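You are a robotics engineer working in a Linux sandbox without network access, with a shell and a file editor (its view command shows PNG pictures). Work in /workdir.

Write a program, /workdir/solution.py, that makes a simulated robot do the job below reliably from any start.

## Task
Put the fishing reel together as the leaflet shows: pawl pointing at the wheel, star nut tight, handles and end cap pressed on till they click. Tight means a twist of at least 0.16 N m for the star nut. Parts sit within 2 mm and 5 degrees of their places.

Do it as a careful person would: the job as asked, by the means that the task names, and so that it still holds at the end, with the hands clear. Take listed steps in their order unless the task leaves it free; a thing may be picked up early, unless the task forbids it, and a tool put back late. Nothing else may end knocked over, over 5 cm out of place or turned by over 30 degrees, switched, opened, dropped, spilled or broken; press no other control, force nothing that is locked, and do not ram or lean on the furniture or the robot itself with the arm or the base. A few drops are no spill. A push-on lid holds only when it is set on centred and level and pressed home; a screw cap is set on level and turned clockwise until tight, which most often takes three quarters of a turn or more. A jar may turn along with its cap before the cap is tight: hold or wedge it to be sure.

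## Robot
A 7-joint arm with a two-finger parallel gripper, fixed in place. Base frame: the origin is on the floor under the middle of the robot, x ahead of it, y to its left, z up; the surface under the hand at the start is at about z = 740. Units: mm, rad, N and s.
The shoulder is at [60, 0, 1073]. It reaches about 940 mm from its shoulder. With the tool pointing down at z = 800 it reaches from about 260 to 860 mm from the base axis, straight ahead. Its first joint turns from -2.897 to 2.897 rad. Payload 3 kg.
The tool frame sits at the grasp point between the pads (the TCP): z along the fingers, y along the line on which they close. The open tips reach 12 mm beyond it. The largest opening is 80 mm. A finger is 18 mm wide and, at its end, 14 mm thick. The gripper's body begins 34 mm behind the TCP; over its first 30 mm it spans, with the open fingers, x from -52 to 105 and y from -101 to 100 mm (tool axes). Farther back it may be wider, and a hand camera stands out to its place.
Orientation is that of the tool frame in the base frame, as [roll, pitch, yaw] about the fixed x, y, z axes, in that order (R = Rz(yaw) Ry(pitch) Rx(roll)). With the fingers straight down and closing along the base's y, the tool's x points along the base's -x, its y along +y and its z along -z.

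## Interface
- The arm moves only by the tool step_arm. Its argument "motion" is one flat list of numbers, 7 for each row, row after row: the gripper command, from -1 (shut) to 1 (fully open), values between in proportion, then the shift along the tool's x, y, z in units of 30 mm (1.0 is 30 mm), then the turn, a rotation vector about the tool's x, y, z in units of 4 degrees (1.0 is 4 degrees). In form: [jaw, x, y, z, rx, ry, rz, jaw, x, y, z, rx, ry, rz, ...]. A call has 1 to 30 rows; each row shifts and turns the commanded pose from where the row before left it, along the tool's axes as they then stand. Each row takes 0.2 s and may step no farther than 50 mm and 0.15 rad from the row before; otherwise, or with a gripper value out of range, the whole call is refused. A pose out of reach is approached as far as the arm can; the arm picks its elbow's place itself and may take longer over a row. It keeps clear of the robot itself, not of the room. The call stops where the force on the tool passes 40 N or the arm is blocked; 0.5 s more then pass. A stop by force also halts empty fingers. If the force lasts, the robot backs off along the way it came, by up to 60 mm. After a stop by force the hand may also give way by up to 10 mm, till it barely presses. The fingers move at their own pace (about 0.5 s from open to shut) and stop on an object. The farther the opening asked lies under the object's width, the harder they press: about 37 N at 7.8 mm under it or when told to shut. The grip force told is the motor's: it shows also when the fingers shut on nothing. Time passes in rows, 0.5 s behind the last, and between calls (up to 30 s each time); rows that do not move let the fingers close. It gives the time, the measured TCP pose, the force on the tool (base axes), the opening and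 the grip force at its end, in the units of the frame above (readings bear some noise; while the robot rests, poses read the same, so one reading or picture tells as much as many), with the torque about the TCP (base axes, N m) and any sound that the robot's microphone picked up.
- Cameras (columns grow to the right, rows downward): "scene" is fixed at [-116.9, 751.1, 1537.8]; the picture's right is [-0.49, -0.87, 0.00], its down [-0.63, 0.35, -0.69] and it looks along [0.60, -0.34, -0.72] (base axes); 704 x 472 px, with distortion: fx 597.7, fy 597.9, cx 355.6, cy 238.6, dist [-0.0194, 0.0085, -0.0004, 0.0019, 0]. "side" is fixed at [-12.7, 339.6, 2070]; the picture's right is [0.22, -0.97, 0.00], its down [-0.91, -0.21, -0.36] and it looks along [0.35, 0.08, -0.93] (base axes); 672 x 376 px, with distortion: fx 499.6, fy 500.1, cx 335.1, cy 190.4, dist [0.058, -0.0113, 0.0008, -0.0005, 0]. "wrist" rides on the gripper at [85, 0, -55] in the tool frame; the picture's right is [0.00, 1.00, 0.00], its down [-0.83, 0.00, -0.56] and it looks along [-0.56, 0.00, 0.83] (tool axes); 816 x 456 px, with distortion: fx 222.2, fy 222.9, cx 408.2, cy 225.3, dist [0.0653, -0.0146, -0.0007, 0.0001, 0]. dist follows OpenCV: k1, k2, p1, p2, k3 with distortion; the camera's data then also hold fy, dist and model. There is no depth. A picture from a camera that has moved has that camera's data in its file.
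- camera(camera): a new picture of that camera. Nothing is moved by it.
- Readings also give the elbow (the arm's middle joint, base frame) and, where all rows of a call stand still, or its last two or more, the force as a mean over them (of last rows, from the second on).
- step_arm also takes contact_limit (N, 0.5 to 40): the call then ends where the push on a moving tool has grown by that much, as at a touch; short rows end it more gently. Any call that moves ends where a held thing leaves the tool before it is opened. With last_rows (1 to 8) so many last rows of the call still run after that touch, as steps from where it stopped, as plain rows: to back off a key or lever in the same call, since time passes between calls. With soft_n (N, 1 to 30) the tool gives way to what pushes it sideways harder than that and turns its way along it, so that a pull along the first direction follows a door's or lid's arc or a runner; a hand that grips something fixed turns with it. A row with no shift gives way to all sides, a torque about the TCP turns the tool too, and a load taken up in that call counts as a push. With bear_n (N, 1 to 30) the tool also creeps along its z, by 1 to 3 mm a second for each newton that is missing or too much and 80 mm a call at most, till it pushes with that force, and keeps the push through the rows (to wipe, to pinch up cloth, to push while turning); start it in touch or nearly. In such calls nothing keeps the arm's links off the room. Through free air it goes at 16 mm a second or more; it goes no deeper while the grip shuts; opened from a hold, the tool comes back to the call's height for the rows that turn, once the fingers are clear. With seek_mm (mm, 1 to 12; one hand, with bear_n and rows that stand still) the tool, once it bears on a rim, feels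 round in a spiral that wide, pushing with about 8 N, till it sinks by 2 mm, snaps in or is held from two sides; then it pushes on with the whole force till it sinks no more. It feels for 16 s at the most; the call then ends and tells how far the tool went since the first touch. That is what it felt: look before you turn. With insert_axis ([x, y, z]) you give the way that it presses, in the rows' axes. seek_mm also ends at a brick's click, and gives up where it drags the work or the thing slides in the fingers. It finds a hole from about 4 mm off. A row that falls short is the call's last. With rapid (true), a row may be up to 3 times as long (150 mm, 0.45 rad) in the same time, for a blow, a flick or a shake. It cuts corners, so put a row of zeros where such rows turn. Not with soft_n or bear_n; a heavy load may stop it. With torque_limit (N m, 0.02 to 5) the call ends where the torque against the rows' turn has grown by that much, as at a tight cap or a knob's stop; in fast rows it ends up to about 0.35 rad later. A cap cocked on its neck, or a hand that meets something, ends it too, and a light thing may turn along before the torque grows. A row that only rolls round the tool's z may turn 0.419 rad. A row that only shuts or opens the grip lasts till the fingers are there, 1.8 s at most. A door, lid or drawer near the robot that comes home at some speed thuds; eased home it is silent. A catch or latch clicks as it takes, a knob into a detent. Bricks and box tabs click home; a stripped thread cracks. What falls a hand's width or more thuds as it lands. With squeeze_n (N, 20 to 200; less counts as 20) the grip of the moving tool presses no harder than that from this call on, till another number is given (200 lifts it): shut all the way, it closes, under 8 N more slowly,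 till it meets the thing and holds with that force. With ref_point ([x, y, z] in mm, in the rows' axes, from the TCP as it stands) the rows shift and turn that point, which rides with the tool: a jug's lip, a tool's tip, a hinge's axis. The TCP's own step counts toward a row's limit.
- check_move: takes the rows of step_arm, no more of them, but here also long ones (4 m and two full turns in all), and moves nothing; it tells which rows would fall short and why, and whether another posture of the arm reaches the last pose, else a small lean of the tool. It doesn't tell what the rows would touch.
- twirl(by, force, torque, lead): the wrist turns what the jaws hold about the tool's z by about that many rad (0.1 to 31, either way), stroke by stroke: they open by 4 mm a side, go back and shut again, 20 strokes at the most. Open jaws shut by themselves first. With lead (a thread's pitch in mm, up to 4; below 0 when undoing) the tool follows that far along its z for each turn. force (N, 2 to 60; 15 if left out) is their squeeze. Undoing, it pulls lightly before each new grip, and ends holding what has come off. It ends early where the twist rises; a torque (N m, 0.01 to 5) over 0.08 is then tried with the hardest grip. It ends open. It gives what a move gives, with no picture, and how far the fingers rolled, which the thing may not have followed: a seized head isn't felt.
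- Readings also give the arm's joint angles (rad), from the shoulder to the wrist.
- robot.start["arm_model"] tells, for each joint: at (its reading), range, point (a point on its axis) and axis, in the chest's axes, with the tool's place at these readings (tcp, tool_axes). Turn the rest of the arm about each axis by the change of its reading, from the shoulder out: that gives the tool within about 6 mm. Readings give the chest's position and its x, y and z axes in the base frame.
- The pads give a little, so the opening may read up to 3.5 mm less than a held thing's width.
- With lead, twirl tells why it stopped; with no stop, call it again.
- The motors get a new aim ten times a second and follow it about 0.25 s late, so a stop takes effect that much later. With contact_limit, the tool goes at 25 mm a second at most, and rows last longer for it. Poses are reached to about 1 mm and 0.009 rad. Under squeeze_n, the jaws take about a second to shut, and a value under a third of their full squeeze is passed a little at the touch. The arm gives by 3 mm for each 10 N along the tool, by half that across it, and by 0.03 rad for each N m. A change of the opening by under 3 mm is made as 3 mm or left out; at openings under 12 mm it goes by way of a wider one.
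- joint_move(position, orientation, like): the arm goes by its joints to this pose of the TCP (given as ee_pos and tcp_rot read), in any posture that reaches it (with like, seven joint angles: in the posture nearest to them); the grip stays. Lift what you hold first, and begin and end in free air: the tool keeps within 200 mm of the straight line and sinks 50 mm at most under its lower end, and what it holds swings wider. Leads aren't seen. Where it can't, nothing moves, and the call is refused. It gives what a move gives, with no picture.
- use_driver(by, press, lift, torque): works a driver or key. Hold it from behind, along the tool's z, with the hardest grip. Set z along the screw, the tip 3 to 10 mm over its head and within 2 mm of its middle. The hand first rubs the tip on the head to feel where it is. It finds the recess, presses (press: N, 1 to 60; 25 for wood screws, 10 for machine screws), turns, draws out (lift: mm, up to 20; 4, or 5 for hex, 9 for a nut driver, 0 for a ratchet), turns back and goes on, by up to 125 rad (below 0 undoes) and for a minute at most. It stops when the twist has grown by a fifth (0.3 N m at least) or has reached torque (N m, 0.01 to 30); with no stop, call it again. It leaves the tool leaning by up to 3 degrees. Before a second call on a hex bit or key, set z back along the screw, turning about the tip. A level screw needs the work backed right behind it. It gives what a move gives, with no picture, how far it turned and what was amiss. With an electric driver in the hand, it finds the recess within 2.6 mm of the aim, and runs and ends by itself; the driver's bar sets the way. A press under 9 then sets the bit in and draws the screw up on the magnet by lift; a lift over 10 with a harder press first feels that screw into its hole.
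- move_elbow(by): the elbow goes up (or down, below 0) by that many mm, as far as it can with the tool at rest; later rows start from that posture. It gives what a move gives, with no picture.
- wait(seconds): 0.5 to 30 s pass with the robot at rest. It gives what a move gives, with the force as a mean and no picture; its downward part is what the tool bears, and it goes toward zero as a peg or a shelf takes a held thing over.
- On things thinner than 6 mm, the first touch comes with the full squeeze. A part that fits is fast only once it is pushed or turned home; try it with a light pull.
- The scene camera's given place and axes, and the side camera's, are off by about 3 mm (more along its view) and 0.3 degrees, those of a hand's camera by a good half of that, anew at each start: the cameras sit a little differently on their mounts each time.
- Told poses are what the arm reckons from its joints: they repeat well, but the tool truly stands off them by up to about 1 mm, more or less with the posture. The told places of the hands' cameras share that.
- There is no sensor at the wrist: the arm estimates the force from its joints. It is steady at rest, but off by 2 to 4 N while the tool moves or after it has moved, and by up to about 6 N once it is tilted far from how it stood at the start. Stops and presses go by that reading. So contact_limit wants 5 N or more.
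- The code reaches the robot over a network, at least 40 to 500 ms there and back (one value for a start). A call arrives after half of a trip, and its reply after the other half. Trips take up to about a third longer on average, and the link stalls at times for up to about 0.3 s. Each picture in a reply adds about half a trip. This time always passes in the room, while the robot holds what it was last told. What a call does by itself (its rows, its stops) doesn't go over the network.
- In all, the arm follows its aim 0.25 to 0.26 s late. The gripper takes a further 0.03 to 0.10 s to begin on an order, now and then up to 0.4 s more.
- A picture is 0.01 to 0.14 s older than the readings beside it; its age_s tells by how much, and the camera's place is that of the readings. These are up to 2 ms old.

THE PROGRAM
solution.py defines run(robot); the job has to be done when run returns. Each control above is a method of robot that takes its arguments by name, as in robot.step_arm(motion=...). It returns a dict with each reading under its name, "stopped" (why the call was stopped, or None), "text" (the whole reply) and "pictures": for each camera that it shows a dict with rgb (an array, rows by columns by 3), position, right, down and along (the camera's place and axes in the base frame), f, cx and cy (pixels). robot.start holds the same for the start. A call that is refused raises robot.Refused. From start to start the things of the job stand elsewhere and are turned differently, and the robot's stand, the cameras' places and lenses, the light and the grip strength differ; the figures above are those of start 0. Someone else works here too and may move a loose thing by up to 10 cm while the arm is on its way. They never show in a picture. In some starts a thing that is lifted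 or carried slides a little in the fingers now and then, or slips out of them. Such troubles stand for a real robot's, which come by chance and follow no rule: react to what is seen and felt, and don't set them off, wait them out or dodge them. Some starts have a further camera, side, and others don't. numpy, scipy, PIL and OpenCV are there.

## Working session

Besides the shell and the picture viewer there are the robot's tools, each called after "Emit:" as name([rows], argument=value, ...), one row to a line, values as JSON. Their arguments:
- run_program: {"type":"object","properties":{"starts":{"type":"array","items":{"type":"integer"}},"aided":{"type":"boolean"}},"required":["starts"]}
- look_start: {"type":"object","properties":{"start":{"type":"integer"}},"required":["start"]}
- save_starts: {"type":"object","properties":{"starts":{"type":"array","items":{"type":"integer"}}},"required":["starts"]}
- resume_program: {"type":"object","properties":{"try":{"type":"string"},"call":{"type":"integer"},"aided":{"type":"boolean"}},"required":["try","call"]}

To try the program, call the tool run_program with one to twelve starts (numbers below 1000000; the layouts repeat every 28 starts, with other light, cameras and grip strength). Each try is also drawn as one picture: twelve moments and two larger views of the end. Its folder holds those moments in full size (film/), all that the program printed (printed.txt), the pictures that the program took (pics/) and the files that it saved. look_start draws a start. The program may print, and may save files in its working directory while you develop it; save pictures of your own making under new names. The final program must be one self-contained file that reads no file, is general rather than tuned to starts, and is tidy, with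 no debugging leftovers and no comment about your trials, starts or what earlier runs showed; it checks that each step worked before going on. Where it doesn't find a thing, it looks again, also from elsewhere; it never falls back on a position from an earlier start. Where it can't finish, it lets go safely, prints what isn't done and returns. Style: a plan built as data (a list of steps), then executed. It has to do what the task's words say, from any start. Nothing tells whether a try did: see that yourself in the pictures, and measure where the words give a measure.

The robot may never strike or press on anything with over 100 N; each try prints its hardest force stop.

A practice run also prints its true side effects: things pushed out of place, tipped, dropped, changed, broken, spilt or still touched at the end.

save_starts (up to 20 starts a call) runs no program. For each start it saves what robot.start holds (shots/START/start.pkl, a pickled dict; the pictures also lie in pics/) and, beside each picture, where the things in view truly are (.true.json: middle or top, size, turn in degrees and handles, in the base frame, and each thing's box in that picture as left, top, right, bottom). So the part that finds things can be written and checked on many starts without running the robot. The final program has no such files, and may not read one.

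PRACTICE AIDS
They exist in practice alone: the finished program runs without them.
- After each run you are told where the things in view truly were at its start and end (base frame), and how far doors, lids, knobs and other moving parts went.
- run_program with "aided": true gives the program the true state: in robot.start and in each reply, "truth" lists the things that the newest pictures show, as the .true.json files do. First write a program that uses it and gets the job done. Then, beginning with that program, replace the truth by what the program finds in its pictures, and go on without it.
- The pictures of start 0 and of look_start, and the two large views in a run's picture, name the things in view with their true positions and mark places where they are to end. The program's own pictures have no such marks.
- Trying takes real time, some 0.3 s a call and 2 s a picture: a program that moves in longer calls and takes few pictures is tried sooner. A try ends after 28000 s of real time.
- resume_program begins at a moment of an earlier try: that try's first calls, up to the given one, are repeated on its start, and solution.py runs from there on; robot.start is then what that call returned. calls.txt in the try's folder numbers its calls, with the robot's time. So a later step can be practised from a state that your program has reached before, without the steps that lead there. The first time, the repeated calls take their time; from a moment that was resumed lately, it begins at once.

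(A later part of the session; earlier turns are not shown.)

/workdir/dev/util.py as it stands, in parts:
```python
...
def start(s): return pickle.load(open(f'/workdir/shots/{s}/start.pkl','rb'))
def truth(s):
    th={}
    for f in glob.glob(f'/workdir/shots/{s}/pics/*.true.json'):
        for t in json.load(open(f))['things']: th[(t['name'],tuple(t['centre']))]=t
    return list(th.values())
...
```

```bash
cd /workdir && cat dev/mini.py dev/t10.py dev/util.py dev/pr.sh dev/sheet.py
```

```text
import numpy as np, cv2, pickle, time
from scipy.spatial.transform import Rotation as Rot
np.set_printoptions(precision=1,suppress=True)
def down(yaw,tilt=0.0):
    return Rot.from_euler('z',yaw,degrees=True).as_matrix()@Rot.from_euler('y',-tilt,degrees=True).as_matrix()@np.diag([-1.,1,-1])
T0=time.time()
CAM=np.array([85.,0,-55]); ALONG=np.array([-.5619,0,.8272]); UP=np.array([0,0,1.])
class Arm:
    def __init__(s,robot):
        s.r=robot; s.last=robot.start; s.jaw=1.0 if s.last['grip_force']<5 else -1; s.n=0; s.sync()
    def sync(s): s.cp,s.cR=s.p,s.R
    @property
    def p(s): return np.array(s.last['ee_pos'],float)
    @property
    def R(s): return Rot.from_euler('xyz',s.last['tcp_rot']).as_matrix()
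    def log(s,tag=''):
        l=s.last
        known=('stopped','text','clock','ee_pos','tcp_rot','contact_force','wrist_torque','gripper_width','grip_force','joint angles','elbow',"joints allow a turn about the tool's z of",'chest position','chest axes','truth','pictures')
        print(tag,int(time.time()-T0),l['clock'],'p',l['ee_pos'],'F',l['contact_force'],'T',l['wrist_torque'],'w',l['gripper_width'],l['grip_force'],(l['stopped'] or '')[:200].replace('the force on the tool changed by as much as was asked; the commanded pose now lies on the row\'s line, as far along as the tool got','TOUCH'),{k:v for k,v in l.items() if k not in known and not k.startswith('stop')} or '')
    def rows(s,p,R,step=40,ang=0.12):
        p0,R0=s.cp,s.cR
        rv=Rot.from_matrix(R0.T@R).as_rotvec()
        n=max(1,int(np.ceil(max(np.linalg.norm(p-p0)/step,np.linalg.norm(rv)/ang))))
        out=[];Rk=R0
        for k in range(n):
            out.append([s.jaw,*(Rk.T@(p-p0)/n/30),*(np.degrees(rv/n)/4)])
            Rk=Rk@Rot.from_rotvec(rv/n).as_matrix()
        s.cp,s.cR=p,R
        return out
    def send(s,rows,**kw):
        for i in range(0,len(rows),30):
            s.last=s.r.step_arm(motion=[float(v) for r in rows[i:i+30] for v in r],**kw)
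            if s.last['stopped'] or 'out of reach' in s.last['text']:
                s.sync(); s.log('  stop'); break
        return s.last
    def go(s,p,R=None,step=40,ang=0.12,**kw):
        R=s.cR if R is None else R
        return s.send(s.rows(np.array(p,float),R,step,ang),**kw)
    def fine(s,p,R=None,tol=0.35):
        p=np.array(p,float); s.go(p,R)
        for i in range(6):
            e=p-s.p
            if np.linalg.norm(e[:2])<tol and abs(e[2])<0.6: break
            s.go(s.cp+0.7*e)
        print('  fine',i,p-s.p,s.cp-p)
    def grip(s,w,n=4,**kw):
        s.jaw=w/40-1
        return s.send([[s.jaw,0,0,0,0,0,0]]*n,**kw)
    def look(s,target,dist,R):
        s.go(np.array(target)-R@ALONG*dist-R@CAM,R)
        return s.pic()
    def pic(s,c='wrist'):
        r=s.r.camera(camera=c); s.truth=r.get('truth'); return r['pictures'][c]
    def show(s,name):
        for t in (s.truth['things'] if isinstance(s.truth,dict) else s.truth):
            if name in t['name']: print('   TRUTH',t['name'],t['centre'],t['yaw'],t['tilt'],t['foot_top_z'])
exec(open('/workdir/dev/lib.py').read())
names={'click wheel':'wheel','star nut':'nut','end cap':'cap'}
for s in range(12):
    t0=time.time()
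    ns=[int(f.split('/')[-1][:3]) for f in sorted(glob.glob(f'runs/017_start{s}/pics/*wrist.png'))[1:]]
    V=[getview(f'017_start{s}',n) for n in ns]
    tn=np.mean([v.find_table_tone() for v in V],0)
    for v in V: v.table_tone=tn
    mid=np.mean([v.eye for v in V],0)*1.5
    ch=Chart(V,mid,740); B=ch.find(BASE,1)[0][1]; R=ch.find(RACK,1)[0][1]
    Ls=[t for q,t in ch.find(LEAFLET,4,[[frame(yaw=B.yaw+d) for d in range(-30,31,5)]]) if 100<apply(np.linalg.inv(B.pose),t.place)[0]<330]; L=Ls[0]
    ch=Chart(V,mid,740,[B,R],[L]); out=[]
    for k in PARTS:
        T=[t for t in truth(s) if names.get(k.name,k.name) in t['name']]; o=[]
        for q,t in ch.find(k,4 if len(T)>1 else 2):
            c=apply(t.pose,[6.5 if k is PAWL else 0,0,15.5 if k is HANDLE else 0]); d=min(np.hypot(*(c[:2]-x['centre'][:2])) for x in T)
            o.append(f'{q*100:.0f}'+(f':{d:.0f}' if d<10 else 'X')+('L' if k is CAP and lean_of(t.pose)>45 else 'U' if k is HANDLE and lean_of(t.pose)<45 else ''))
        out.append(k.name.split()[-1][:3]+' '+','.join(o))
    print(s,apply(np.linalg.inv(B.pose),L.place)[:2].round(),round(wrap(L.yaw-B.yaw)),'|'.join(out),round(time.time()-t0))
import json,glob,pickle,numpy as np,cv2
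def loadpic(path):
    p=json.load(open(path[:-4]+'.json'))
    for k in ('position','right','down','along','dist'): p[k]=np.array(p[k],float)
    p['rgb']=cv2.imread(path)[:,:,::-1].copy()
    return p
def camR(p): return np.array([p['right'],p['down'],p['along']])
def project(p,X):
    X=np.asarray(X,float); c=(X-p['position'])@camR(p).T
    x,y=c[...,0]/c[...,2],c[...,1]/c[...,2]
    k1,k2,p1,p2,k3=p['dist']; r2=x*x+y*y; s=1+r2*(k1+r2*(k2+r2*k3))
    return np.stack([p['f']*(x*s+2*p1*x*y+p2*(r2+2*x*x))+p['cx'],p['fy']*(y*s+p1*(r2+2*y*y)+2*p2*x*y)+p['cy']],-1)
def ray(p,uv):
    uv=np.asarray(uv,float); xd=(uv[...,0]-p['cx'])/p['f']; yd=(uv[...,1]-p['cy'])/p['fy']
    k1,k2,p1,p2,k3=p['dist']; x,y=xd,yd
    for _ in range(20):
        r2=x*x+y*y; s=1+r2*(k1+r2*(k2+r2*k3))
        x,y=(xd-2*p1*x*y-p2*(r2+2*x*x))/s,(yd-p1*(r2+2*y*y)-2*p2*x*y)/s
    return np.stack([x,y,np.ones_like(x)],-1)@camR(p)
def onplane(p,uv,z):
    d=ray(p,uv); return p['position']+d*((z-p['position'][2])/d[...,2])[...,None]
def ortho(p,c,half,res,z,ex=(0,-1,0),ey=(-1,0,0)):
    n=int(2*half/res); g=(np.arange(n)-n/2+.5)*res
    X=np.array([c[0],c[1],z])+g[None,:,None]*np.array(ex)+g[:,None,None]*np.array(ey)
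    uv=project(p,X).astype(np.float32)
    return cv2.remap(p['rgb'],uv[...,0],uv[...,1],cv2.INTER_CUBIC)
def save(name,im): cv2.imwrite(name,np.ascontiguousarray(im[:,:,::-1]))
def start(s): return pickle.load(open(f'/workdir/shots/{s}/start.pkl','rb'))
def truth(s):
    th={}
    for f in glob.glob(f'/workdir/shots/{s}/pics/*.true.json'):
        for t in json.load(open(f))['things']: th[(t['name'],tuple(t['centre']))]=t
    return list(th.values())
def tri(obs):
    A=np.zeros((3,3));b=np.zeros(3)
    for p,uv in obs:
        d=ray(p,uv); d=d/np.linalg.norm(d); M=np.eye(3)-np.outer(d,d); A+=M; b+=M@p['position']
    return np.linalg.solve(A,b)
#!/bin/bash
d=$(ls -d /workdir/runs/* | tail -1); echo $d; grep -v -e '  stop' -e '740.0, 240' -e '  fine' $d/printed.txt | sed -e "s/{'mean force.*//" | cut -c1-${1:-140}; ls $d/pics | grep png | sed 's/_wrist.png//' | tr '\n' ' '
import sys; sys.path.insert(0,'/workdir/dev')
from util import *
run=glob.glob(f'/workdir/runs/{sys.argv[1]}_*')[0]
crop=eval(sys.argv[2]); ns=sys.argv[3:]
x0,y0,x1,y1,k,cols=crop
ims=[]
for n in ns:
    f=glob.glob(f'{run}/pics/{int(n):03d}_*.png')[0]
    im=cv2.imread(f)
    if 'wrist' in f: im=im[::-1,::-1]
    im=cv2.resize(im[y0:y1,x0:x1],None,fx=k,fy=k,interpolation=cv2.INTER_CUBIC); cv2.putText(im,n,(3,20),0,0.7,(0,0,255),2); ims.append(im)
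while len(ims)%cols: ims.append(ims[0]*0)
cv2.imwrite('/workdir/viz/a.png',np.vstack([np.hstack(ims[i:i+cols]) for i in range(0,len(ims),cols)]))
```

View /workdir/start0/pics/000_scene.png

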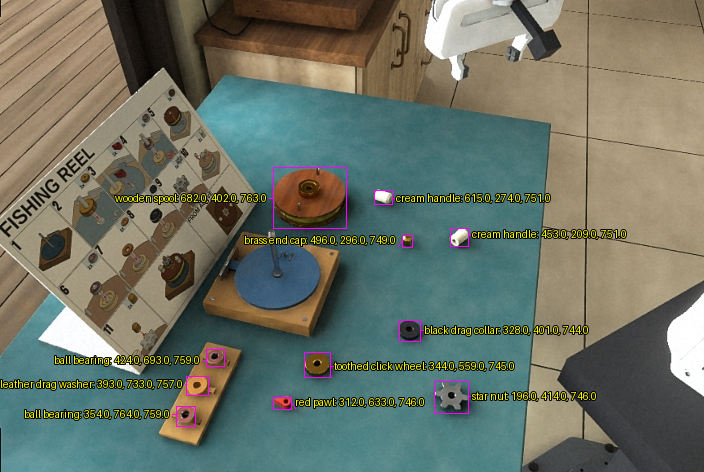

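```bash
cd /workdir && python3 - <<'E'
import pickle
s=pickle.load(open('shots/0/start.pkl','rb'))
for k,v in s.items():
    if k=='pictures': print(k,{c:list(p) for c,p in v.items()})
    else: print(k,repr(v)[:1500])
E
cat dev/e11.py | head -80; cat runs/016_start27/calls.txt | tail -5; cat shots/0/pics/000_scene.true.json | head -c 1500
```

```text
stopped None
text 'clock: 0.0\nee_pos: [446.6, 220.9, 1114.9]\ntcp_rot: [-3.141, 0.0, 3.142]\ncontact_force: [0.0, 0.0, 0.0]\nwrist_torque: [0.0, 0.0, 0.0]\ngripper_width: 79.9\ngrip_force: 0.1\njoint angles: [0.506, -0.342, 0.012, 2.32, 0.005, 1.162, 0.515]\nelbow: [35.0, -13.1, 1398.1]\nchest position: [-0.0, 0.1, 1072.8]\nchest axes: [[1.0, -0.0002, 0.0], [0.0002, 1.0, 0.0], [0.0, 0.0, 1.0]]'
clock 0.0
ee_pos [446.6, 220.9, 1114.9]
tcp_rot [-3.141, 0.0, 3.142]
contact_force [0.0, 0.0, 0.0]
wrist_torque [0.0, 0.0, 0.0]
gripper_width 79.9
grip_force 0.1
joint angles [0.506, -0.342, 0.012, 2.32, 0.005, 1.162, 0.515]
elbow [35.0, -13.1, 1398.1]
chest position [-0.0, 0.1, 1072.8]
chest axes [[1.0, -0.0002, 0.0], [0.0002, 1.0, 0.0], [0.0, 0.0, 1.0]]
pictures {'scene': ['position', 'right', 'down', 'along', 'f', 'cx', 'cy', 'fy', 'dist', 'model', 'age_s', 'rgb'], 'wrist': ['position', 'right', 'down', 'along', 'f', 'cx', 'cy', 'fy', 'dist', 'model', 'age_s', 'rgb'], 'side': ['position', 'right', 'down', 'along', 'f', 'cx', 'cy', 'fy', 'dist', 'model', 'age_s', 'rgb']}
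arm_model {'at': [0.50545, -0.34156, 0.01222, 2.32007, 0.00541, 1.16309, 0.51522], 'range': [[-2.86234, 2.86234], [-1.72788, 1.72788], [-2.86234, 2.86234], [0.10472, 3.03687], [-2.86234, 2.86234], [-0.57596, 3.12414], [-3.64774, 2.07694]], 'point': [[60.0, 0.0, 0.0], [60.0, 0.0, 0.0], [-32.6, -51.2, 297.7], [34.9, -12.7, 325.4], [370.0, 177.4, 248.9], [370.0, 177.4, 248.9], [446.5, 220.8, 141.9]], 'axis': [[0.0, 0.0, 1.0], [-0.4842, 0.875, 0.0], [-0.2931, -0.1622, 0.9422], [-0.4942, 0.8693, -0.0041], [0.7989, 0.4523, -0.3965], [-0.4924, 0.8704, 0.0009], [-0.0004, 0.0008, -1.0]], 'slides': [False, False, False, False, False, False, False], 'tcp': [446.5, 220.9, 41.9], 'tool_axes': [[-1.0, 0.0003, 0.0004], [0.0003, 1.0, 0.0007], [-0.0004, 0.0008, -1.0]]}
def run(robot):
    a=Arm(robot)
    T=robot.start['truth']; T=T['things'] if isinstance(T,dict) else T
    w=[t for t in T if 'washer' in t['name'] or 'bearing' in t['name']][0]
    yaw=round((w['yaw']+90)/45)*45 if abs(((w['yaw']+90+180)%360)-180)<60 else 0
    az0=np.degrees(np.arctan2(w['centre'][1],w['centre'][0]))-18
    for d in (-24,0,24):
        az=az0+d; r=470
        a.go([r*np.cos(np.radians(az)),r*np.sin(np.radians(az)),1030],down(az,-15),step=48,ang=0.14); a.pic()
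432 660.1 s step_arm
433 661.9 s step_arm
434 662.0 s camera
435 663.4 s step_arm
436 663.5 s camera
{"time_s": 0.0, "things": [{"name": "toothed click wheel", "centre": [344.0, 559.0, 745.0], "size": [37.0, 37.0, 10.0], "yaw": 113.0, "tilt": 0, "foot_top_z": [740.0, 750.0], "box": [304, 352, 330, 377]}, {"name": "ball bearing", "centre": [354.0, 764.0, 759.0], "size": [26.0, 26.0, 8.0], "yaw": -45.0, "tilt": 0, "foot_top_z": [755.0, 763.0], "box": [176, 406, 195, 426]}, {"name": "wooden spool", "centre": [682.0, 402.0, 763.0], "size": [140.0, 140.0, 47.0], "yaw": -46.0, "tilt": 0, "foot_top_z": [740.0, 787.0], "box": [273, 167, 346, 228]}, {"name": "ball bearing", "centre": [424.0, 693.0, 759.0], "size": [26.0, 26.0, 8.0], "yaw": -45.0, "tilt": 0, "foot_top_z": [755.0, 763.0], "box": [206, 349, 224, 366]}, {"name": "leather drag washer", "centre": [393.0, 733.0, 757.0], "size": [30.0, 30.0, 4.0], "yaw": -39.0, "tilt": 0, "foot_top_z": [755.0, 759.0], "box": [186, 376, 208, 395]}, {"name": "black drag collar", "centre": [328.0, 401.0, 744.0], "size": [34.0, 34.0, 9.0], "yaw": -135.0, "tilt": 0, "foot_top_z": [740.0, 749.0], "box": [399, 320, 420, 341]}, {"name": "red pawl", "centre": [312.0, 633.0, 746.0], "size": [27.0, 14.0, 12.0], "yaw": -130.0, "tilt": 0, "foot_top_z": [740.0, 752.0], "box": [273, 397, 291, 409]}, {"name": "star nut", "centre": [196.0, 414.0, 746.0], "size": [48.0, 44.0, 13.0], "yaw": 111.0, "tilt": 0, "foot_top_z": [740.0, 753.0], "box": [434, 381, 468, 413]}, {"name": "brass end cap", "centre": [496.0, 296.0, 749.0], "size": [18.0, 18.0, 18.0], "yaw": 
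```

```bash
cd /workdir && for f in e3 e4 e5 e6 e7 e8 e9 e10; do echo "#### $f"; cat dev/$f.py; done | cut -c1-220; ls viz pics
```

```text
#### e3
S=np.array([700.,-30,878])
def pick(a,p,R,w):
    p=np.array(p,float)
    a.go([*a.p[:2],930]); a.go([*p[:2],930],R); a.grip(w+16,1); a.fine(p+UP*22); a.pic(); a.go(p,step=8); a.grip(0); a.log('held'); a.pic(); a.go([*p[:2],950])
def thread(a,name,hang,R,low,w):
    a.go([*S[:2],950],R); a.fine(S+UP*(hang+4)); a.pic(); a.show(name)
    a.go([*a.cp[:2],low],step=5,contact_limit=6); a.log('low'); a.pic()
    a.grip(w+10); a.log('open'); a.go([*a.cp[:2],910]); a.pic(); a.show(name)
def run(robot):
    a=Arm(robot)
    pick(a,[645,200,753.5],down(0),37)
    thread(a,'wheel',13.5,down(0),847,37)
    pick(a,[501.8,73.9,759.5],down(-69,28),14)
    R=down(90,28)
    a.go([700,-100,950],R); a.go([700,-100,820]); a.fine([700,-72,783+19.5+3]); a.pic(); a.show('pawl')
    a.go([*a.cp[:2],773+19.5-3],step=2,contact_limit=6); a.log('low'); a.pic()
    a.grip(24); a.go(a.cp+[0,-15,25]); a.pic(); a.show('pawl')
    pick(a,[740,140,755+12.5],down(0),26)
    thread(a,'bearing',12.5,down(0),847,26)
    pick(a,[747,-220,787],down(58),40)
    thread(a,'spool',47,down(0),830,40)
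    pick(a,[740,240,755+12.5],down(0),26)
    thread(a,'bearing',12.5,down(0),847,26)
    pick(a,[740,190,755+11],down(0),30)
    thread(a,'washer',11,down(0),847,30)
    pick(a,[437,178,753.5],down(0),34)
    thread(a,'collar',13.5,down(0),847,34)
    pick(a,[646,119,753.5],down(0),44)
    a.go([*S[:2],950],down(0)); a.fine(S+UP*(13.5+4)); a.pic(); a.show('nut')
    a.go([*a.cp[:2],860],step=3,contact_limit=6); a.log('low'); a.pic(); a.show('nut')
#### e4
S=np.array([700.,-30,878])
def run(robot):
    a=Arm(robot)
    a.fine([699.3,-30,896])
    for z in range(888,843,-4):
        a.go([*a.cp[:2],z],step=2); a.log(f'z {z}')
        if z%8==0: a.pic(); a.show('bearing')
    a.grip(36); a.log('open')
    for i in range(5):
        a.pic(); a.show('bearing'); robot.wait(seconds=2)
    a.go([700,-30,900]); a.pic()
#### e5
S=np.array([700.,-30,880])
def pick(a,p,R,w):
    p=np.array(p,float)
    a.go([*a.p[:2],960]); a.go([*p[:2],960],R); a.grip(w+16,1); a.fine(p+UP*22); a.pic(); a.go(p,step=8); a.grip(0); a.log('held'); a.pic(); a.go([*p[:2],960])
def thread(a,name,hang,R,low,w,lim=8):
    a.go([*S[:2],960],R); a.fine(S+UP*(hang+4)); a.pic(); a.show(name)
    a.go([*a.cp[:2],low],step=3,contact_limit=lim); a.log('low'); a.pic(); a.show(name)
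    a.grip(w+10); a.log('open'); a.go([*a.cp[:2],915]); a.pic(); a.show(name)
def run(robot):
    a=Arm(robot)
    a.go([700,-30,930]); a.go([690,-30,930],down(90)); R=down(100,-47); a.go([690,-30,930],R); a.log('tilted'); print(a.last['joint angles']); a.pic()
    a.grip(15)
    back=-R[:,2]*[1,1,0]; back/=np.linalg.norm(back)
    p=S+back*2.6
    a.go(p+back*25+UP*20);a.go(p+back*25-UP*10); a.fine([*p[:2],849+15+5]); a.pic()
    for z in range(860,810,-8):
        a.go([*a.cp[:2],z],step=3); a.log(f'z {z}')
    a.pic(); a.show('bearing')
    a.go([*a.cp[:2],790],step=2,contact_limit=12); a.log('end');a.pic(); a.show('bearing')
    a.go(a.p+UP*10); a.go(a.cp+back*30); a.pic(); a.go([*a.cp[:2],960]); a.go(a.cp,down(90))
    pick(a,[747,-220,788],down(58),40)
    thread(a,'spool',48,down(90),835,40)
    pick(a,[740,240,755+14],down(0),26)
    thread(a,'bearing',14,down(0),875,26,20)
    a.grip(15); a.fine([700,-30,895]); a.go([*a.cp[:2],846],step=3,contact_limit=30); a.log('pushed'); a.pic(); a.show('bearing'); a.go([*a.cp[:2],915]); a.pic()
    pick(a,[740,190,755+12.5],down(0),30)
    thread(a,'washer',12.5,down(0),848,30)
    pick(a,[437,178,753.5],down(0),34)
    thread(a,'collar',13.5,down(0),848,34)
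    pick(a,[646,119,753.5],down(0),44)
    a.go([*S[:2],960],down(0)); a.fine(S+UP*(13.5+4)); a.pic(); a.show('nut')
    a.go([*a.cp[:2],860],step=3,contact_limit=6); a.log('low'); a.pic(); a.show('nut')
#### e6
def run(robot):
    a=Arm(robot)
    a.go([700,-30,960],down(0))
    def rows(poses):
        out=[];p0,R0=a.cp,a.cR
        for p,R in poses:
            p=np.array(p,float)
            out+=[1,*(R0.T@(p-p0)/30),*(np.degrees(Rot.from_matrix(R0.T@R).as_rotvec())/4)]; p0,R0=p,R
        return [float(v) for v in out]
    for yaw in (170,140,120,90,60,-90,-120):
        t=time.time()
        r=robot.check_move(motion=rows([([700,-30,960],down(yaw/2)),([700,-30,960],down(yaw)),([700,-30,960],down(yaw,-47)),([700,-30,810],down(yaw,-47))]))
        print(yaw,round(time.time()-t,2),r['text'] if yaw!=170 and yaw!=90 else r)
#### e7
S=np.array([700.,-30,880])
def pick(a,p,R,w):
    p=np.array(p,float)
    a.go([*a.p[:2],960]); a.go([*p[:2],960],R); a.grip(w+16,1); a.fine(p+UP*22); a.pic(); a.go(p,step=8); a.grip(0); a.log('held'); a.pic(); a.go([*p[:2],960])
def run(robot):
    a=Arm(robot)
    pick(a,[646,119,753.5],down(-60),44)
    a.go([*S[:2],960],down(0)); a.fine(S+UP*(13.5+4)); a.pic(); a.show('nut')
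    a.go([*a.cp[:2],860],step=3,contact_limit=6); a.log('low'); a.pic(); a.show('nut')
    for i in range(5):
        a.last=robot.twirl(by=6.3,force=15,torque=0.22,lead=2.0); a.sync(); a.log('twirl'); print(a.last['text'].split('chest axes')[0][:0], [l for l in a.last['text'].split('\n') if l.split(':')[0] not in ('clock','ee_p
#### e8
def tq(a,n=5):
    v=[]
    for i in range(n):
        a.last=a.r.wait(seconds=0.5); v.append(a.last['wrist_torque'][2])
    return v
def run(robot):
    a=Arm(robot)
    print(a.last['joint angles'],a.last['tcp_rot'])
    ang=0
    for k in range(3):
        a.grip(58); a.go(a.cp,a.cR@Rot.from_euler('z',-60 if k==0 else -120,degrees=True).as_matrix(),ang=0.3)
        a.grip(0); print('zero',tq(a,4))
        for i in range(6):
            a.send([[-1,0,0,.04/30,0,0,2.5]]*2); ang+=20
            v=tq(a,3); print(ang,v,round(np.mean(v),2),[(t['name'][-4:],t['centre'][2],t['foot_top_z'],t['yaw']) for t in a.last['truth'] if t['name'][-3:] in ('nut','lar')])
#### e9
S=np.array([700.,-30,880])
def tr(a,name):
    return [t for t in a.truth if name in t['name']]
def run(robot):
    a=Arm(robot)
    a.grip(60); a.go([700,-30,960]); a.go([700,-30,960],down(0)); a.pic()
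    a.go([700,-84,900],down(60,-30)); a.pic(); a.go([700,-84,960],down(0))
    # restage one handle
    a.go([561,-232,900],down(12)); a.grip(40); a.fine([561,-232,785]); a.pic(); a.go([561,-232,753.5],step=8); a.grip(0); a.log('held'); a.pic()
    a.go([561,-232,790]); a.go([520,-100+220,800],down(-90)); a.go([520,120,750],step=4,contact_limit=6); a.log('set'); a.grip(40); a.go([520,120,830]); a.pic(); a.show('handle')
    for k,(yawp,side) in enumerate(((90,-1),(-90,1))):
        h=min(tr(a,'handle'),key=lambda t:abs(t['centre'][1]-120)) if k else dict(centre=[493,-254,751],yaw=-177)
        if k:
            a.go([520,120,960],down(0)); a.go([520,120,860]); a.pic(); h=min(tr(a,'handle'),key=lambda t:abs(t['centre'][1]-120)+abs(t['centre'][0]-520))
        yaw=(h['yaw']+360)%360-180; c=np.array(h['centre'],float); d=np.array([np.cos(np.radians(yaw)),np.sin(np.radians(yaw)),0])
        R=down(yaw,-30); p=c+d*7; p[2]=756.5
        a.go([*p[:2],880],down(yaw)); a.go([*p[:2],830],R); a.grip(40); a.fine(p+UP*25); a.pic(); a.go(p,step=8); a.grip(0); a.log('held'); a.pic()
        off=R.T@(c-d*15.5-a.p); print('off',off)
        a.go([*p[:2],850]); a.pic(); a.go([*p[:2],950],down(yaw)); 
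        pin=np.array([700,-30+side*53.5,842]); R=down(yawp,60)
        a.go([pin[0]-60,pin[1]+side*60,950],down(yawp)); a.go([pin[0],pin[1]+side*40,920],R); a.log('lean'); print(a.last['joint angles'])
        a.fine(pin+UP*5-R@off); a.pic(); a.show('handle')
        a.go(a.cp-UP*24,step=2,contact_limit=7); a.log('on'); a.pic(); a.show('handle')
        a.grip(36); a.go(a.cp+[0,side*30,25]); a.pic(); a.show('handle'); a.go([*a.cp[:2],950]); a.go([pin[0],pin[1],950],down(yawp/1.0)); a.go(a.cp,down(60*np.sign(yawp)))
        a.grip(0); a.fine([pin[0],pin[1],890]); a.pic()
        a.go([*a.cp[:2],858],step=2,contact_limit=30); a.log('press'); print(a.last['text'].split('chest axes')[1][60:]); a.pic(); a.show('handle'); a.go([*a.cp[:2],950]); a.go(a.cp,down(0))
    a.go([574,-88,950],down(-10)); a.grip(34); a.go([574,-88,950],down(-10)); a.go([574,-88,830]); a.pic()
#### e10
S=np.array([700.,-30,880])
def extra(a): return [l for l in a.last['text'].split('\n') if l.split(':')[0] not in ('clock','ee_pos','tcp_rot','contact_force','wrist_torque','gripper_width','grip_force','joint angles','elbow','chest position','chest
def ramp(a,name):
    for i in range(16):
        a.go(a.cp-UP*1.2); print(a.last['ee_pos'][2],a.last['contact_force'],[(t['centre'][2],t['foot_top_z']) for t in a.last['truth'] if name in t['name'] and t['centre'][2]>800],extra(a))
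        if a.last['contact_force'][2]>33 or a.last['stopped']: break
def run(robot):
    a=Arm(robot); a.jaw=-1
    a.go(a.cp+UP*6); a.go(a.cp-UP*3,step=2)
    ramp(a,'handle')
    a.go([*a.cp[:2],900]); a.pic(); a.show('handle'); a.go([*a.cp[:2],950]); a.grip(34); a.go([574,-88,950],down(0)); a.sync(); a.fine([574,-88,790],down(0)); a.pic()
    a.go([574,-88,757],step=8); a.grip(0); a.log('held'); a.pic(); a.go([574,-88,930]); a.go([700,-30,930]); a.fine(S+UP*(17+4)); a.pic(); a.show('cap')
    a.go([*a.cp[:2],875],step=2,contact_limit=6); a.log('on'); print(extra(a)); a.pic(); a.show('cap')
    a.grip(30); a.go([*a.cp[:2],915]); a.pic(); a.show('cap'); a.grip(0); a.go([*a.cp[:2],890],step=2,contact_limit=5); a.log('touch'); print(extra(a))
    ramp(a,'cap')
    a.go([*a.cp[:2],925]); a.grip(60); a.pic(); a.show('cap')
    a.go([690,-84,900],down(20)); a.pic()
pics:

viz:
a.png
b.png
m0.png
m1.png
m2.png
```

```bash
cd /workdir && ls runs/002_start1/pics | head -30; cat dev/e1.py | head -30; ls -la viz; tail -30 runs/016_start27/printed.txt | cut -c1-200
```

```text
000_scene.json
000_scene.png
000_side.json
000_side.png
000_wrist.json
000_wrist.png
def run(robot):
    a=Arm(robot)
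    print(robot.start.get('truth'))
    a.go([550,-20,1050],down(0)); print(a.last['text'], list(a.last), list(a.last['pictures']))
    R=down(0,28)
    for z in (980,880):
        for y in (120,-10,-140):
            x=875+(z-740)*0.40
            a.look([x,y,z],175,R); a.log()
    a.go([650,0,1000],down(0))
    for tgt,d,R in (([715,-40,800],200,down(0)),([715,-40,800],190,down(0,25)),([715,-40,800],190,down(70,10)),([740,190,755],150,down(0)),([740,190,755],150,down(60,20)),([645,160,745],140,down(0)),([506,68,745],130,down(0)),([437,178,745],130,down(0)),([574,-88,745],140,down(0)),([561,-232,750],130,down(0,10)),([493,-254,750],130,down(0,10)),([747,-220,780],160,down(0))):
        a.go(a.p+[0,0,60]); 
        q=np.array(tgt)-R@ALONG*d-R@CAM
        a.go([q[0],q[1],max(a.p[2],q[2])],R)
        a.look(tgt,d,R); a.log()
total 15008
drwxr-xr-x 2 agent agent    4096 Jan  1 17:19 .
drwxr-xr-x 9 agent agent    4096 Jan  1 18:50 ..
-rw-r--r-- 1 agent agent  752243 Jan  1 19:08 a.png
-rw-r--r-- 1 agent agent 1490464 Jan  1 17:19 b.png
-rw-r--r-- 1 agent agent 4381952 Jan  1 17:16 m0.png
-rw-r--r-- 1 agent agent 4396281 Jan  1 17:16 m1.png
-rw-r--r-- 1 agent agent 4331234 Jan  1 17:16 m2.png
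969.7 [-0.4, 1.8, 2.2] [] []
   TRUTH cream handle [497.0, -169.0, 751.0] 62.0 86 [735.0, 767.0]
   TRUTH cream handle [493.0, -254.0, 751.0] -177.0 88 [739.0, 763.0]
  fine 1 [ 0.1 -0.1 -0.2] [-0.6  0.3  0.2]
held 61 628.7 p [574.9, -88.1, 757.6] F [0.0, 1.8, 1.5] T [-0.13, -0.03, 0.04] w 17.1 30.2  {'mean force': [0.07, 1.69, 1.46]}
  fine 5 [ 0.1 -0.1 -0.5] [-0.5  0.1 -1.2]
   TRUTH brass end cap [699.0, -30.0, 893.0] -52.0 0 [884.0, 902.0]
  stop 74 640.5 p [700.4, -30.2, 889.8] F [0.6, 1.2, 1.3] T [0.04, -0.05, -0.07] w 17.1 30.2 stopped in row 9: TOUCH 
on 74 640.5 p [700.4, -30.2, 889.8] F [0.6, 1.2, 1.3] T [0.04, -0.05, -0.07] w 17.1 30.2 stopped in row 9: TOUCH 
["stopped in row 9: the force on the tool changed by as much as was asked; the commanded pose now lies on the row's line, as far along as the tool got"]
   TRUTH brass end cap [700.0, -30.0, 881.0] -52.0 0 [872.0, 890.0]
   TRUTH brass end cap [700.0, -30.0, 881.0] -53.0 0 [872.0, 890.0]
  stop 79 647.4 p [699.9, -29.7, 902.6] F [-0.9, 1.5, 2.5] T [-0.14, 0.02, 0.04] w 0.0 23.1 stopped in row 9: TOUCH 
touch 79 647.4 p [699.9, -29.7, 902.6] F [-0.9, 1.5, 2.5] T [-0.14, 0.02, 0.04] w 0.0 23.1 stopped in row 9: TOUCH 
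["stopped in row 9: the force on the tool changed by as much as was asked; the commanded pose now lies on the row's line, as far along as the tool got"]
902.5 [-1.0, 1.6, 4.2] [(881.0, [872.0, 890.0])] []
902.5 [-1.4, 1.7, 6.4] [(881.0, [872.0, 890.0])] []
902.5 [-2.2, 1.9, 8.4] [(881.0, [872.0, 890.0])] []
902.4 [-3.5, 2.2, 12.5] [(881.0, [872.0, 890.0])] []
902.4 [-4.4, 2.3, 14.4] [(881.0, [872.0, 890.0])] []
902.4 [-5.3, 2.6, 16.6] [(881.0, [872.0, 890.0])] []
902.3 [-6.1, 2.8, 18.7] [(881.0, [872.0, 890.0])] []
902.3 [-6.6, 2.9, 20.6] [(881.0, [872.0, 890.0])] []
902.2 [-5.6, 4.0, 22.5] [(881.0, [872.0, 890.0])] []
901.4 [-8.0, 3.0, 25.0] [(880.0, [871.0, 889.0])] ['heard: snap']
901.4 [-8.6, 3.0, 27.1] [(880.0, [871.0, 889.0])] []
901.4 [-9.6, 3.4, 29.3] [(880.0, [871.0, 889.0])] []
901.3 [-10.3, 3.5, 31.3] [(880.0, [871.0, 889.0])] []
901.3 [-12.0, 4.0, 35.5] [(880.0, [871.0, 889.0])] []
   TRUTH brass end cap [700.0, -30.0, 880.0] -52.0 0 [871.0, 889.0]
```

View /workdir/viz/b.png

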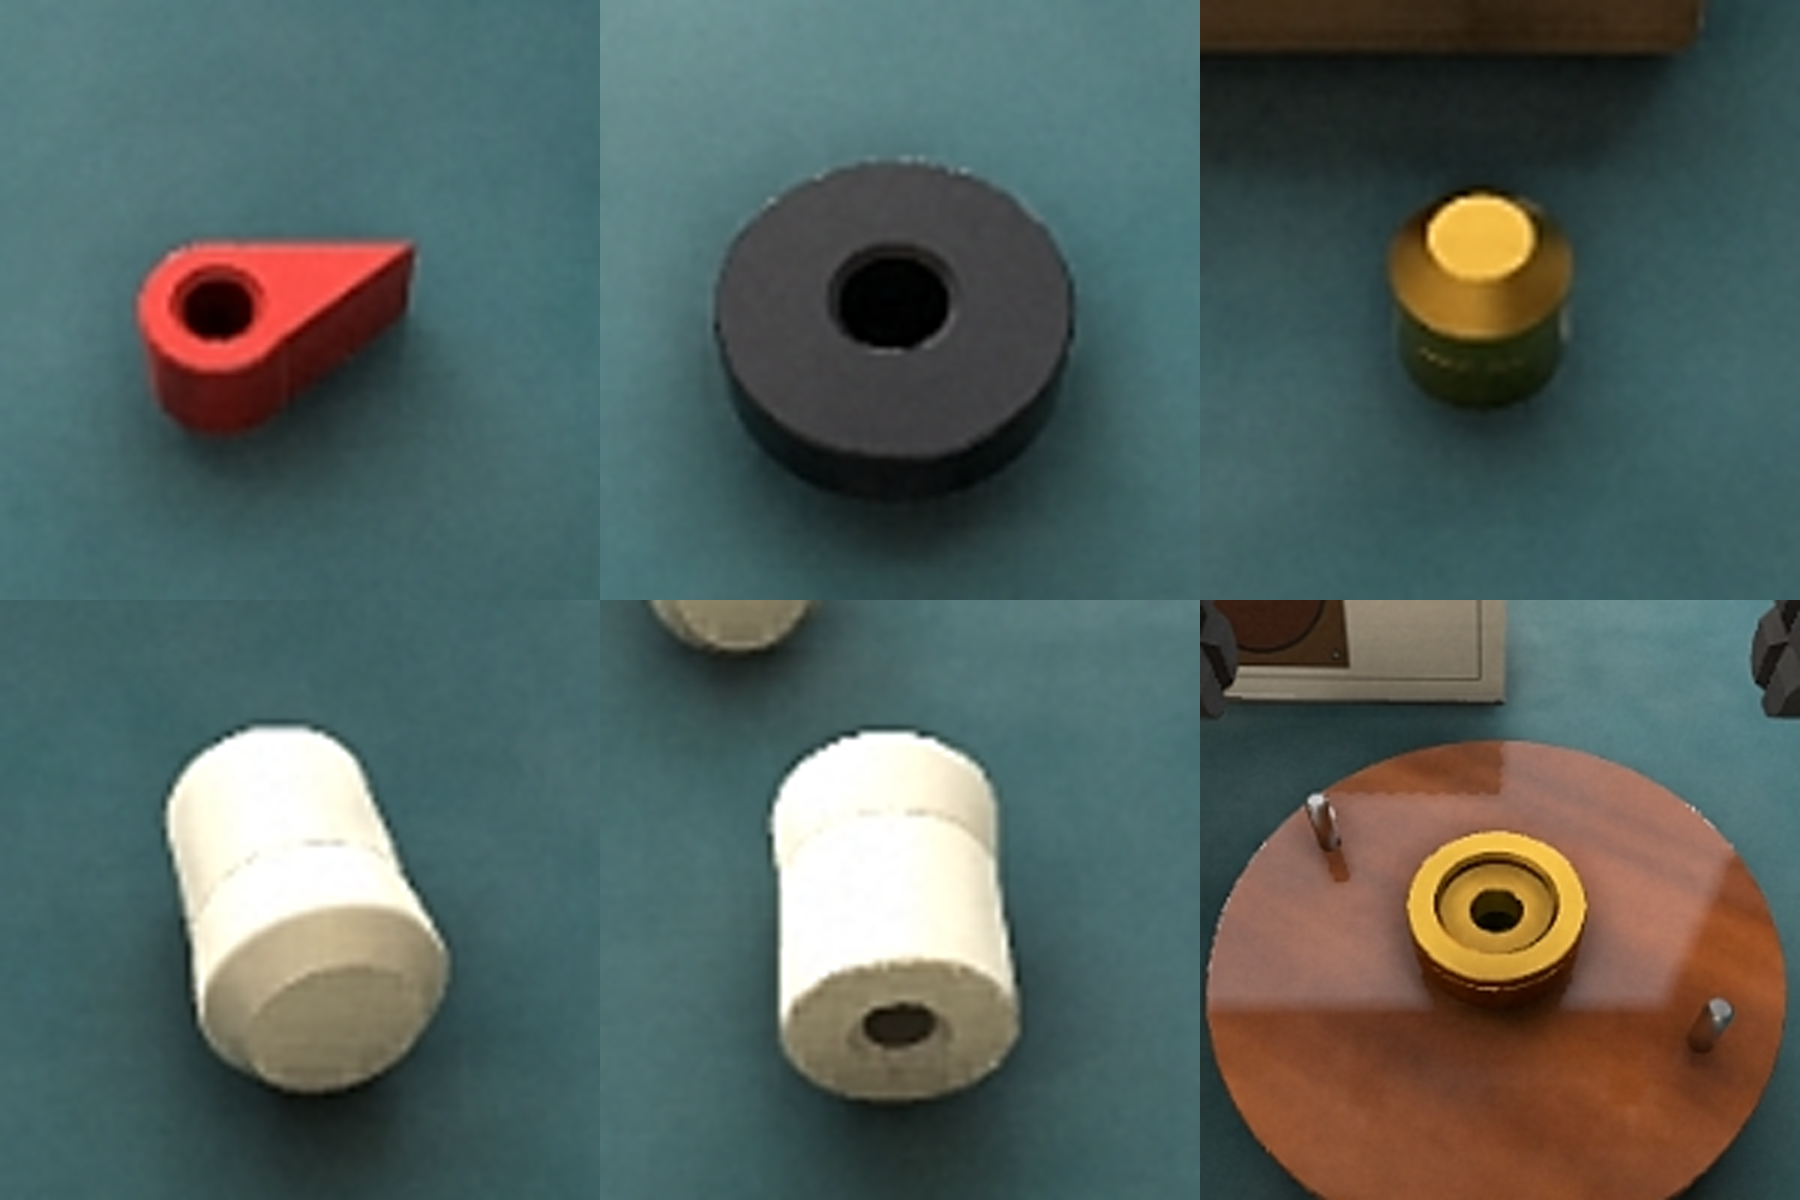

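```bash
cd /workdir && grep -l twirl runs/*/printed.txt; grep -A1 -h '^twirl' runs/012_start27/printed.txt runs/013_start27/printed.txt runs/011_start27/printed.txt | cut -c1-520 | head -24; cat runs/014_start27/printed.txt | cut -c1-200 | head -24
python3 - <<'E'
import sys; sys.path.insert(0,'dev')
from util import *
for s in range(28):
    st=start(s); T=truth(s); w=[t for t in T if 'washer' in t['name']]
    p=st['ee_pos']; print(s,round(np.hypot(*p[:2])),round(np.degrees(np.arctan2(p[1],p[0]))),p[2],round(np.degrees(np.arctan2(w[0]['centre'][1],w[0]['centre'][0]))-17) if w else None,end=' | ')
E
```

```text
runs/012_start27/printed.txt
runs/013_start27/printed.txt
twirl 324.7 p [699.9, -30.1, 876.2] F [-0.9, 0.7, 0.3] T [0.03, -0.08, -0.14] w 65.0 0.0  {'mean force': [-0.84, 0.85, 0.4], 'fingers rolled': 6.301, 'strokes': 4}
 ['mean force: [-0.84, 0.85, 0.4]', 'fingers rolled: 6.301', 'strokes: 4']
--
twirl 354.2 p [699.7, -30.0, 874.9] F [-0.8, 0.9, -0.3] T [-0.01, -0.06, -0.01] w 65.0 0.0  {'mean force': [-0.84, 0.97, -0.3], 'fingers rolled': 6.301, 'strokes': 4}
 ['mean force: [-0.84, 0.97, -0.3]', 'fingers rolled: 6.301', 'strokes: 4']
--
twirl 384.4 p [699.2, -29.5, 873.2] F [0.7, 0.6, -0.4] T [0.06, 0.18, -0.03] w 66.1 0.1  {'mean force': [0.65, 0.68, -0.45], 'fingers rolled': 6.301, 'strokes': 4}
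 ['mean force: [0.65, 0.68, -0.45]', 'fingers rolled: 6.301', 'strokes: 4']
--
twirl 415.4 p [699.8, -30.2, 871.9] F [-1.2, 1.4, 1.1] T [-0.07, -0.18, -0.14] w 65.0 0.0  {'mean force': [-1.26, 1.48, 1.05], 'fingers rolled': 6.301, 'strokes': 4}
 ['mean force: [-1.26, 1.48, 1.05]', 'fingers rolled: 6.301', 'strokes: 4']
--
twirl 445.6 p [699.8, -30.3, 871.4] F [-0.7, 0.7, 0.6] T [0.07, -0.07, -0.22] w 65.0 0.1  {'mean force': [-0.67, 0.67, 0.67], 'fingers rolled': 6.301, 'strokes': 4}
 ['mean force: [-0.67, 0.67, 0.67]', 'fingers rolled: 6.301', 'strokes: 4']
--
twirl 485.8 p [699.9, -30.2, 870.5] F [-0.5, 1.0, 1.4] T [0.03, -0.12, -0.09] w 65.0 0.1 the twist at the wrist rose to the torque asked for {'mean force': [-0.5, 1.06, 1.48], 'fingers rolled': 5.48, 'strokes': 5}
['mean force: [-0.5, 1.06, 1.48]', 'fingers rolled: 5.48', 'strokes: 5', 'stopped: the twist at the wrist rose to the torque asked for'] [3.115, 0.016, -2.918]
[-0.01, 0.529, -0.047, 1.866, 0.091, 0.747, 0.005] [3.103, 0.0, 3.018]
zero [-0.15, -0.15, -0.16, -0.15]
20 [-0.09, -0.07, -0.02] -0.06 [('llar', 853.0, [848.0, 857.0], 16.0), (' nut', 864.0, [857.0, 870.0], 33.0)]
40 [-0.1, -0.12, -0.11] -0.11 [('llar', 853.0, [848.0, 857.0], -1.0), (' nut', 864.0, [857.0, 870.0], 13.0)]
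60 [-0.13, -0.1, -0.16] -0.13 [('llar', 853.0, [848.0, 857.0], -19.0), (' nut', 864.0, [857.0, 870.0], -7.0)]
80 [-0.1, -0.12, -0.11] -0.11 [('llar', 853.0, [848.0, 857.0], -38.0), (' nut', 864.0, [857.0, 870.0], -27.0)]
100 [-0.08, -0.08, -0.08] -0.08 [('llar', 853.0, [848.0, 857.0], -58.0), (' nut', 864.0, [857.0, 870.0], -47.0)]
120 [-0.06, -0.06, -0.06] -0.06 [('llar', 852.0, [848.0, 857.0], -76.0), (' nut', 863.0, [857.0, 870.0], -67.0)]
zero [-0.13, -0.12, -0.13, -0.12]
140 [-0.13, -0.1, -0.11] -0.11 [('llar', 852.0, [848.0, 857.0], -94.0), (' nut', 863.0, [857.0, 870.0], -87.0)]
160 [-0.13, -0.13, -0.09] -0.12 [('llar', 852.0, [848.0, 857.0], -112.0), (' nut', 863.0, [857.0, 870.0], -107.0)]
180 [-0.04, -0.07, -0.08] -0.06 [('llar', 852.0, [848.0, 857.0], -131.0), (' nut', 863.0, [857.0, 870.0], -127.0)]
200 [-0.12, -0.15, -0.13] -0.13 [('llar', 852.0, [848.0, 857.0], -150.0), (' nut', 863.0, [857.0, 870.0], -147.0)]
220 [-0.21, -0.18, -0.19] -0.19 [('llar', 852.0, [848.0, 857.0], -170.0), (' nut', 863.0, [857.0, 870.0], -167.0)]
240 [-0.15, -0.16, -0.18] -0.16 [('llar', 852.0, [847.0, 857.0], 170.0), (' nut', 863.0, [856.0, 870.0], 173.0)]
zero [-0.09, -0.09, -0.08, -0.09]
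260 [-0.19, -0.16, -0.18] -0.18 [('llar', 852.0, [847.0, 856.0], 152.0), (' nut', 863.0, [856.0, 869.0], 153.0)]
280 [-0.15, -0.14, -0.18] -0.16 [('llar', 852.0, [847.0, 856.0], 133.0), (' nut', 863.0, [856.0, 869.0], 133.0)]
300 [-0.07, -0.14, -0.14] -0.12 [('llar', 852.0, [847.0, 856.0], 113.0), (' nut', 863.0, [856.0, 869.0], 113.0)]
320 [-0.1, -0.09, -0.08] -0.09 [('llar', 852.0, [847.0, 856.0], 93.0), (' nut', 863.0, [856.0, 869.0], 93.0)]
340 [0.16, 0.12, 0.13] 0.14 [('llar', 852.0, [847.0, 856.0], 74.0), (' nut', 863.0, [856.0, 869.0], 73.0)]
360 [0.7, 0.67, 0.65] 0.67 [('llar', 852.0, [847.0, 856.0], 61.0), (' nut', 863.0, [856.0, 869.0], 60.0)]
0 498 26 1114.9 45 | 1 556 59 1071.7 15 | 2 412 56 1063.1 38 | 3 485 -52 1122.0 -2 | 4 534 41 1062.0 45 | 5 436 -30 1122.9 6 | 6 397 75 1091.6 38 | 7 504 2 1099.1 9 | 8 544 60 1042.6 38 | 9 413 -24 1145.8 1 | 10 501 55 1124.9 48 | 11 501 -9 1067.3 2 | 12 410 14 1063.3 1 | 13 518 -35 1123.3 -2 | 14 485 -41 1050.6 4 | 15 397 -29 1089.7 -6 | 16 539 68 1133.3 38 | 17 521 48 1088.4 2 | 18 423 8 1077.5 -2 | 19 522 29 1109.0 42 | 20 485 27 1081.0 42 | 21 560 59 1111.9 48 | 22 511 -35 1117.3 -1 | 23 421 23 1068.0 -6 | 24 390 -15 1058.1 -47 | 25 463 -29 1112.8 -2 | 26 560 53 1095.3 38 | 27 469 -37 1087.1 -3 | 
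```

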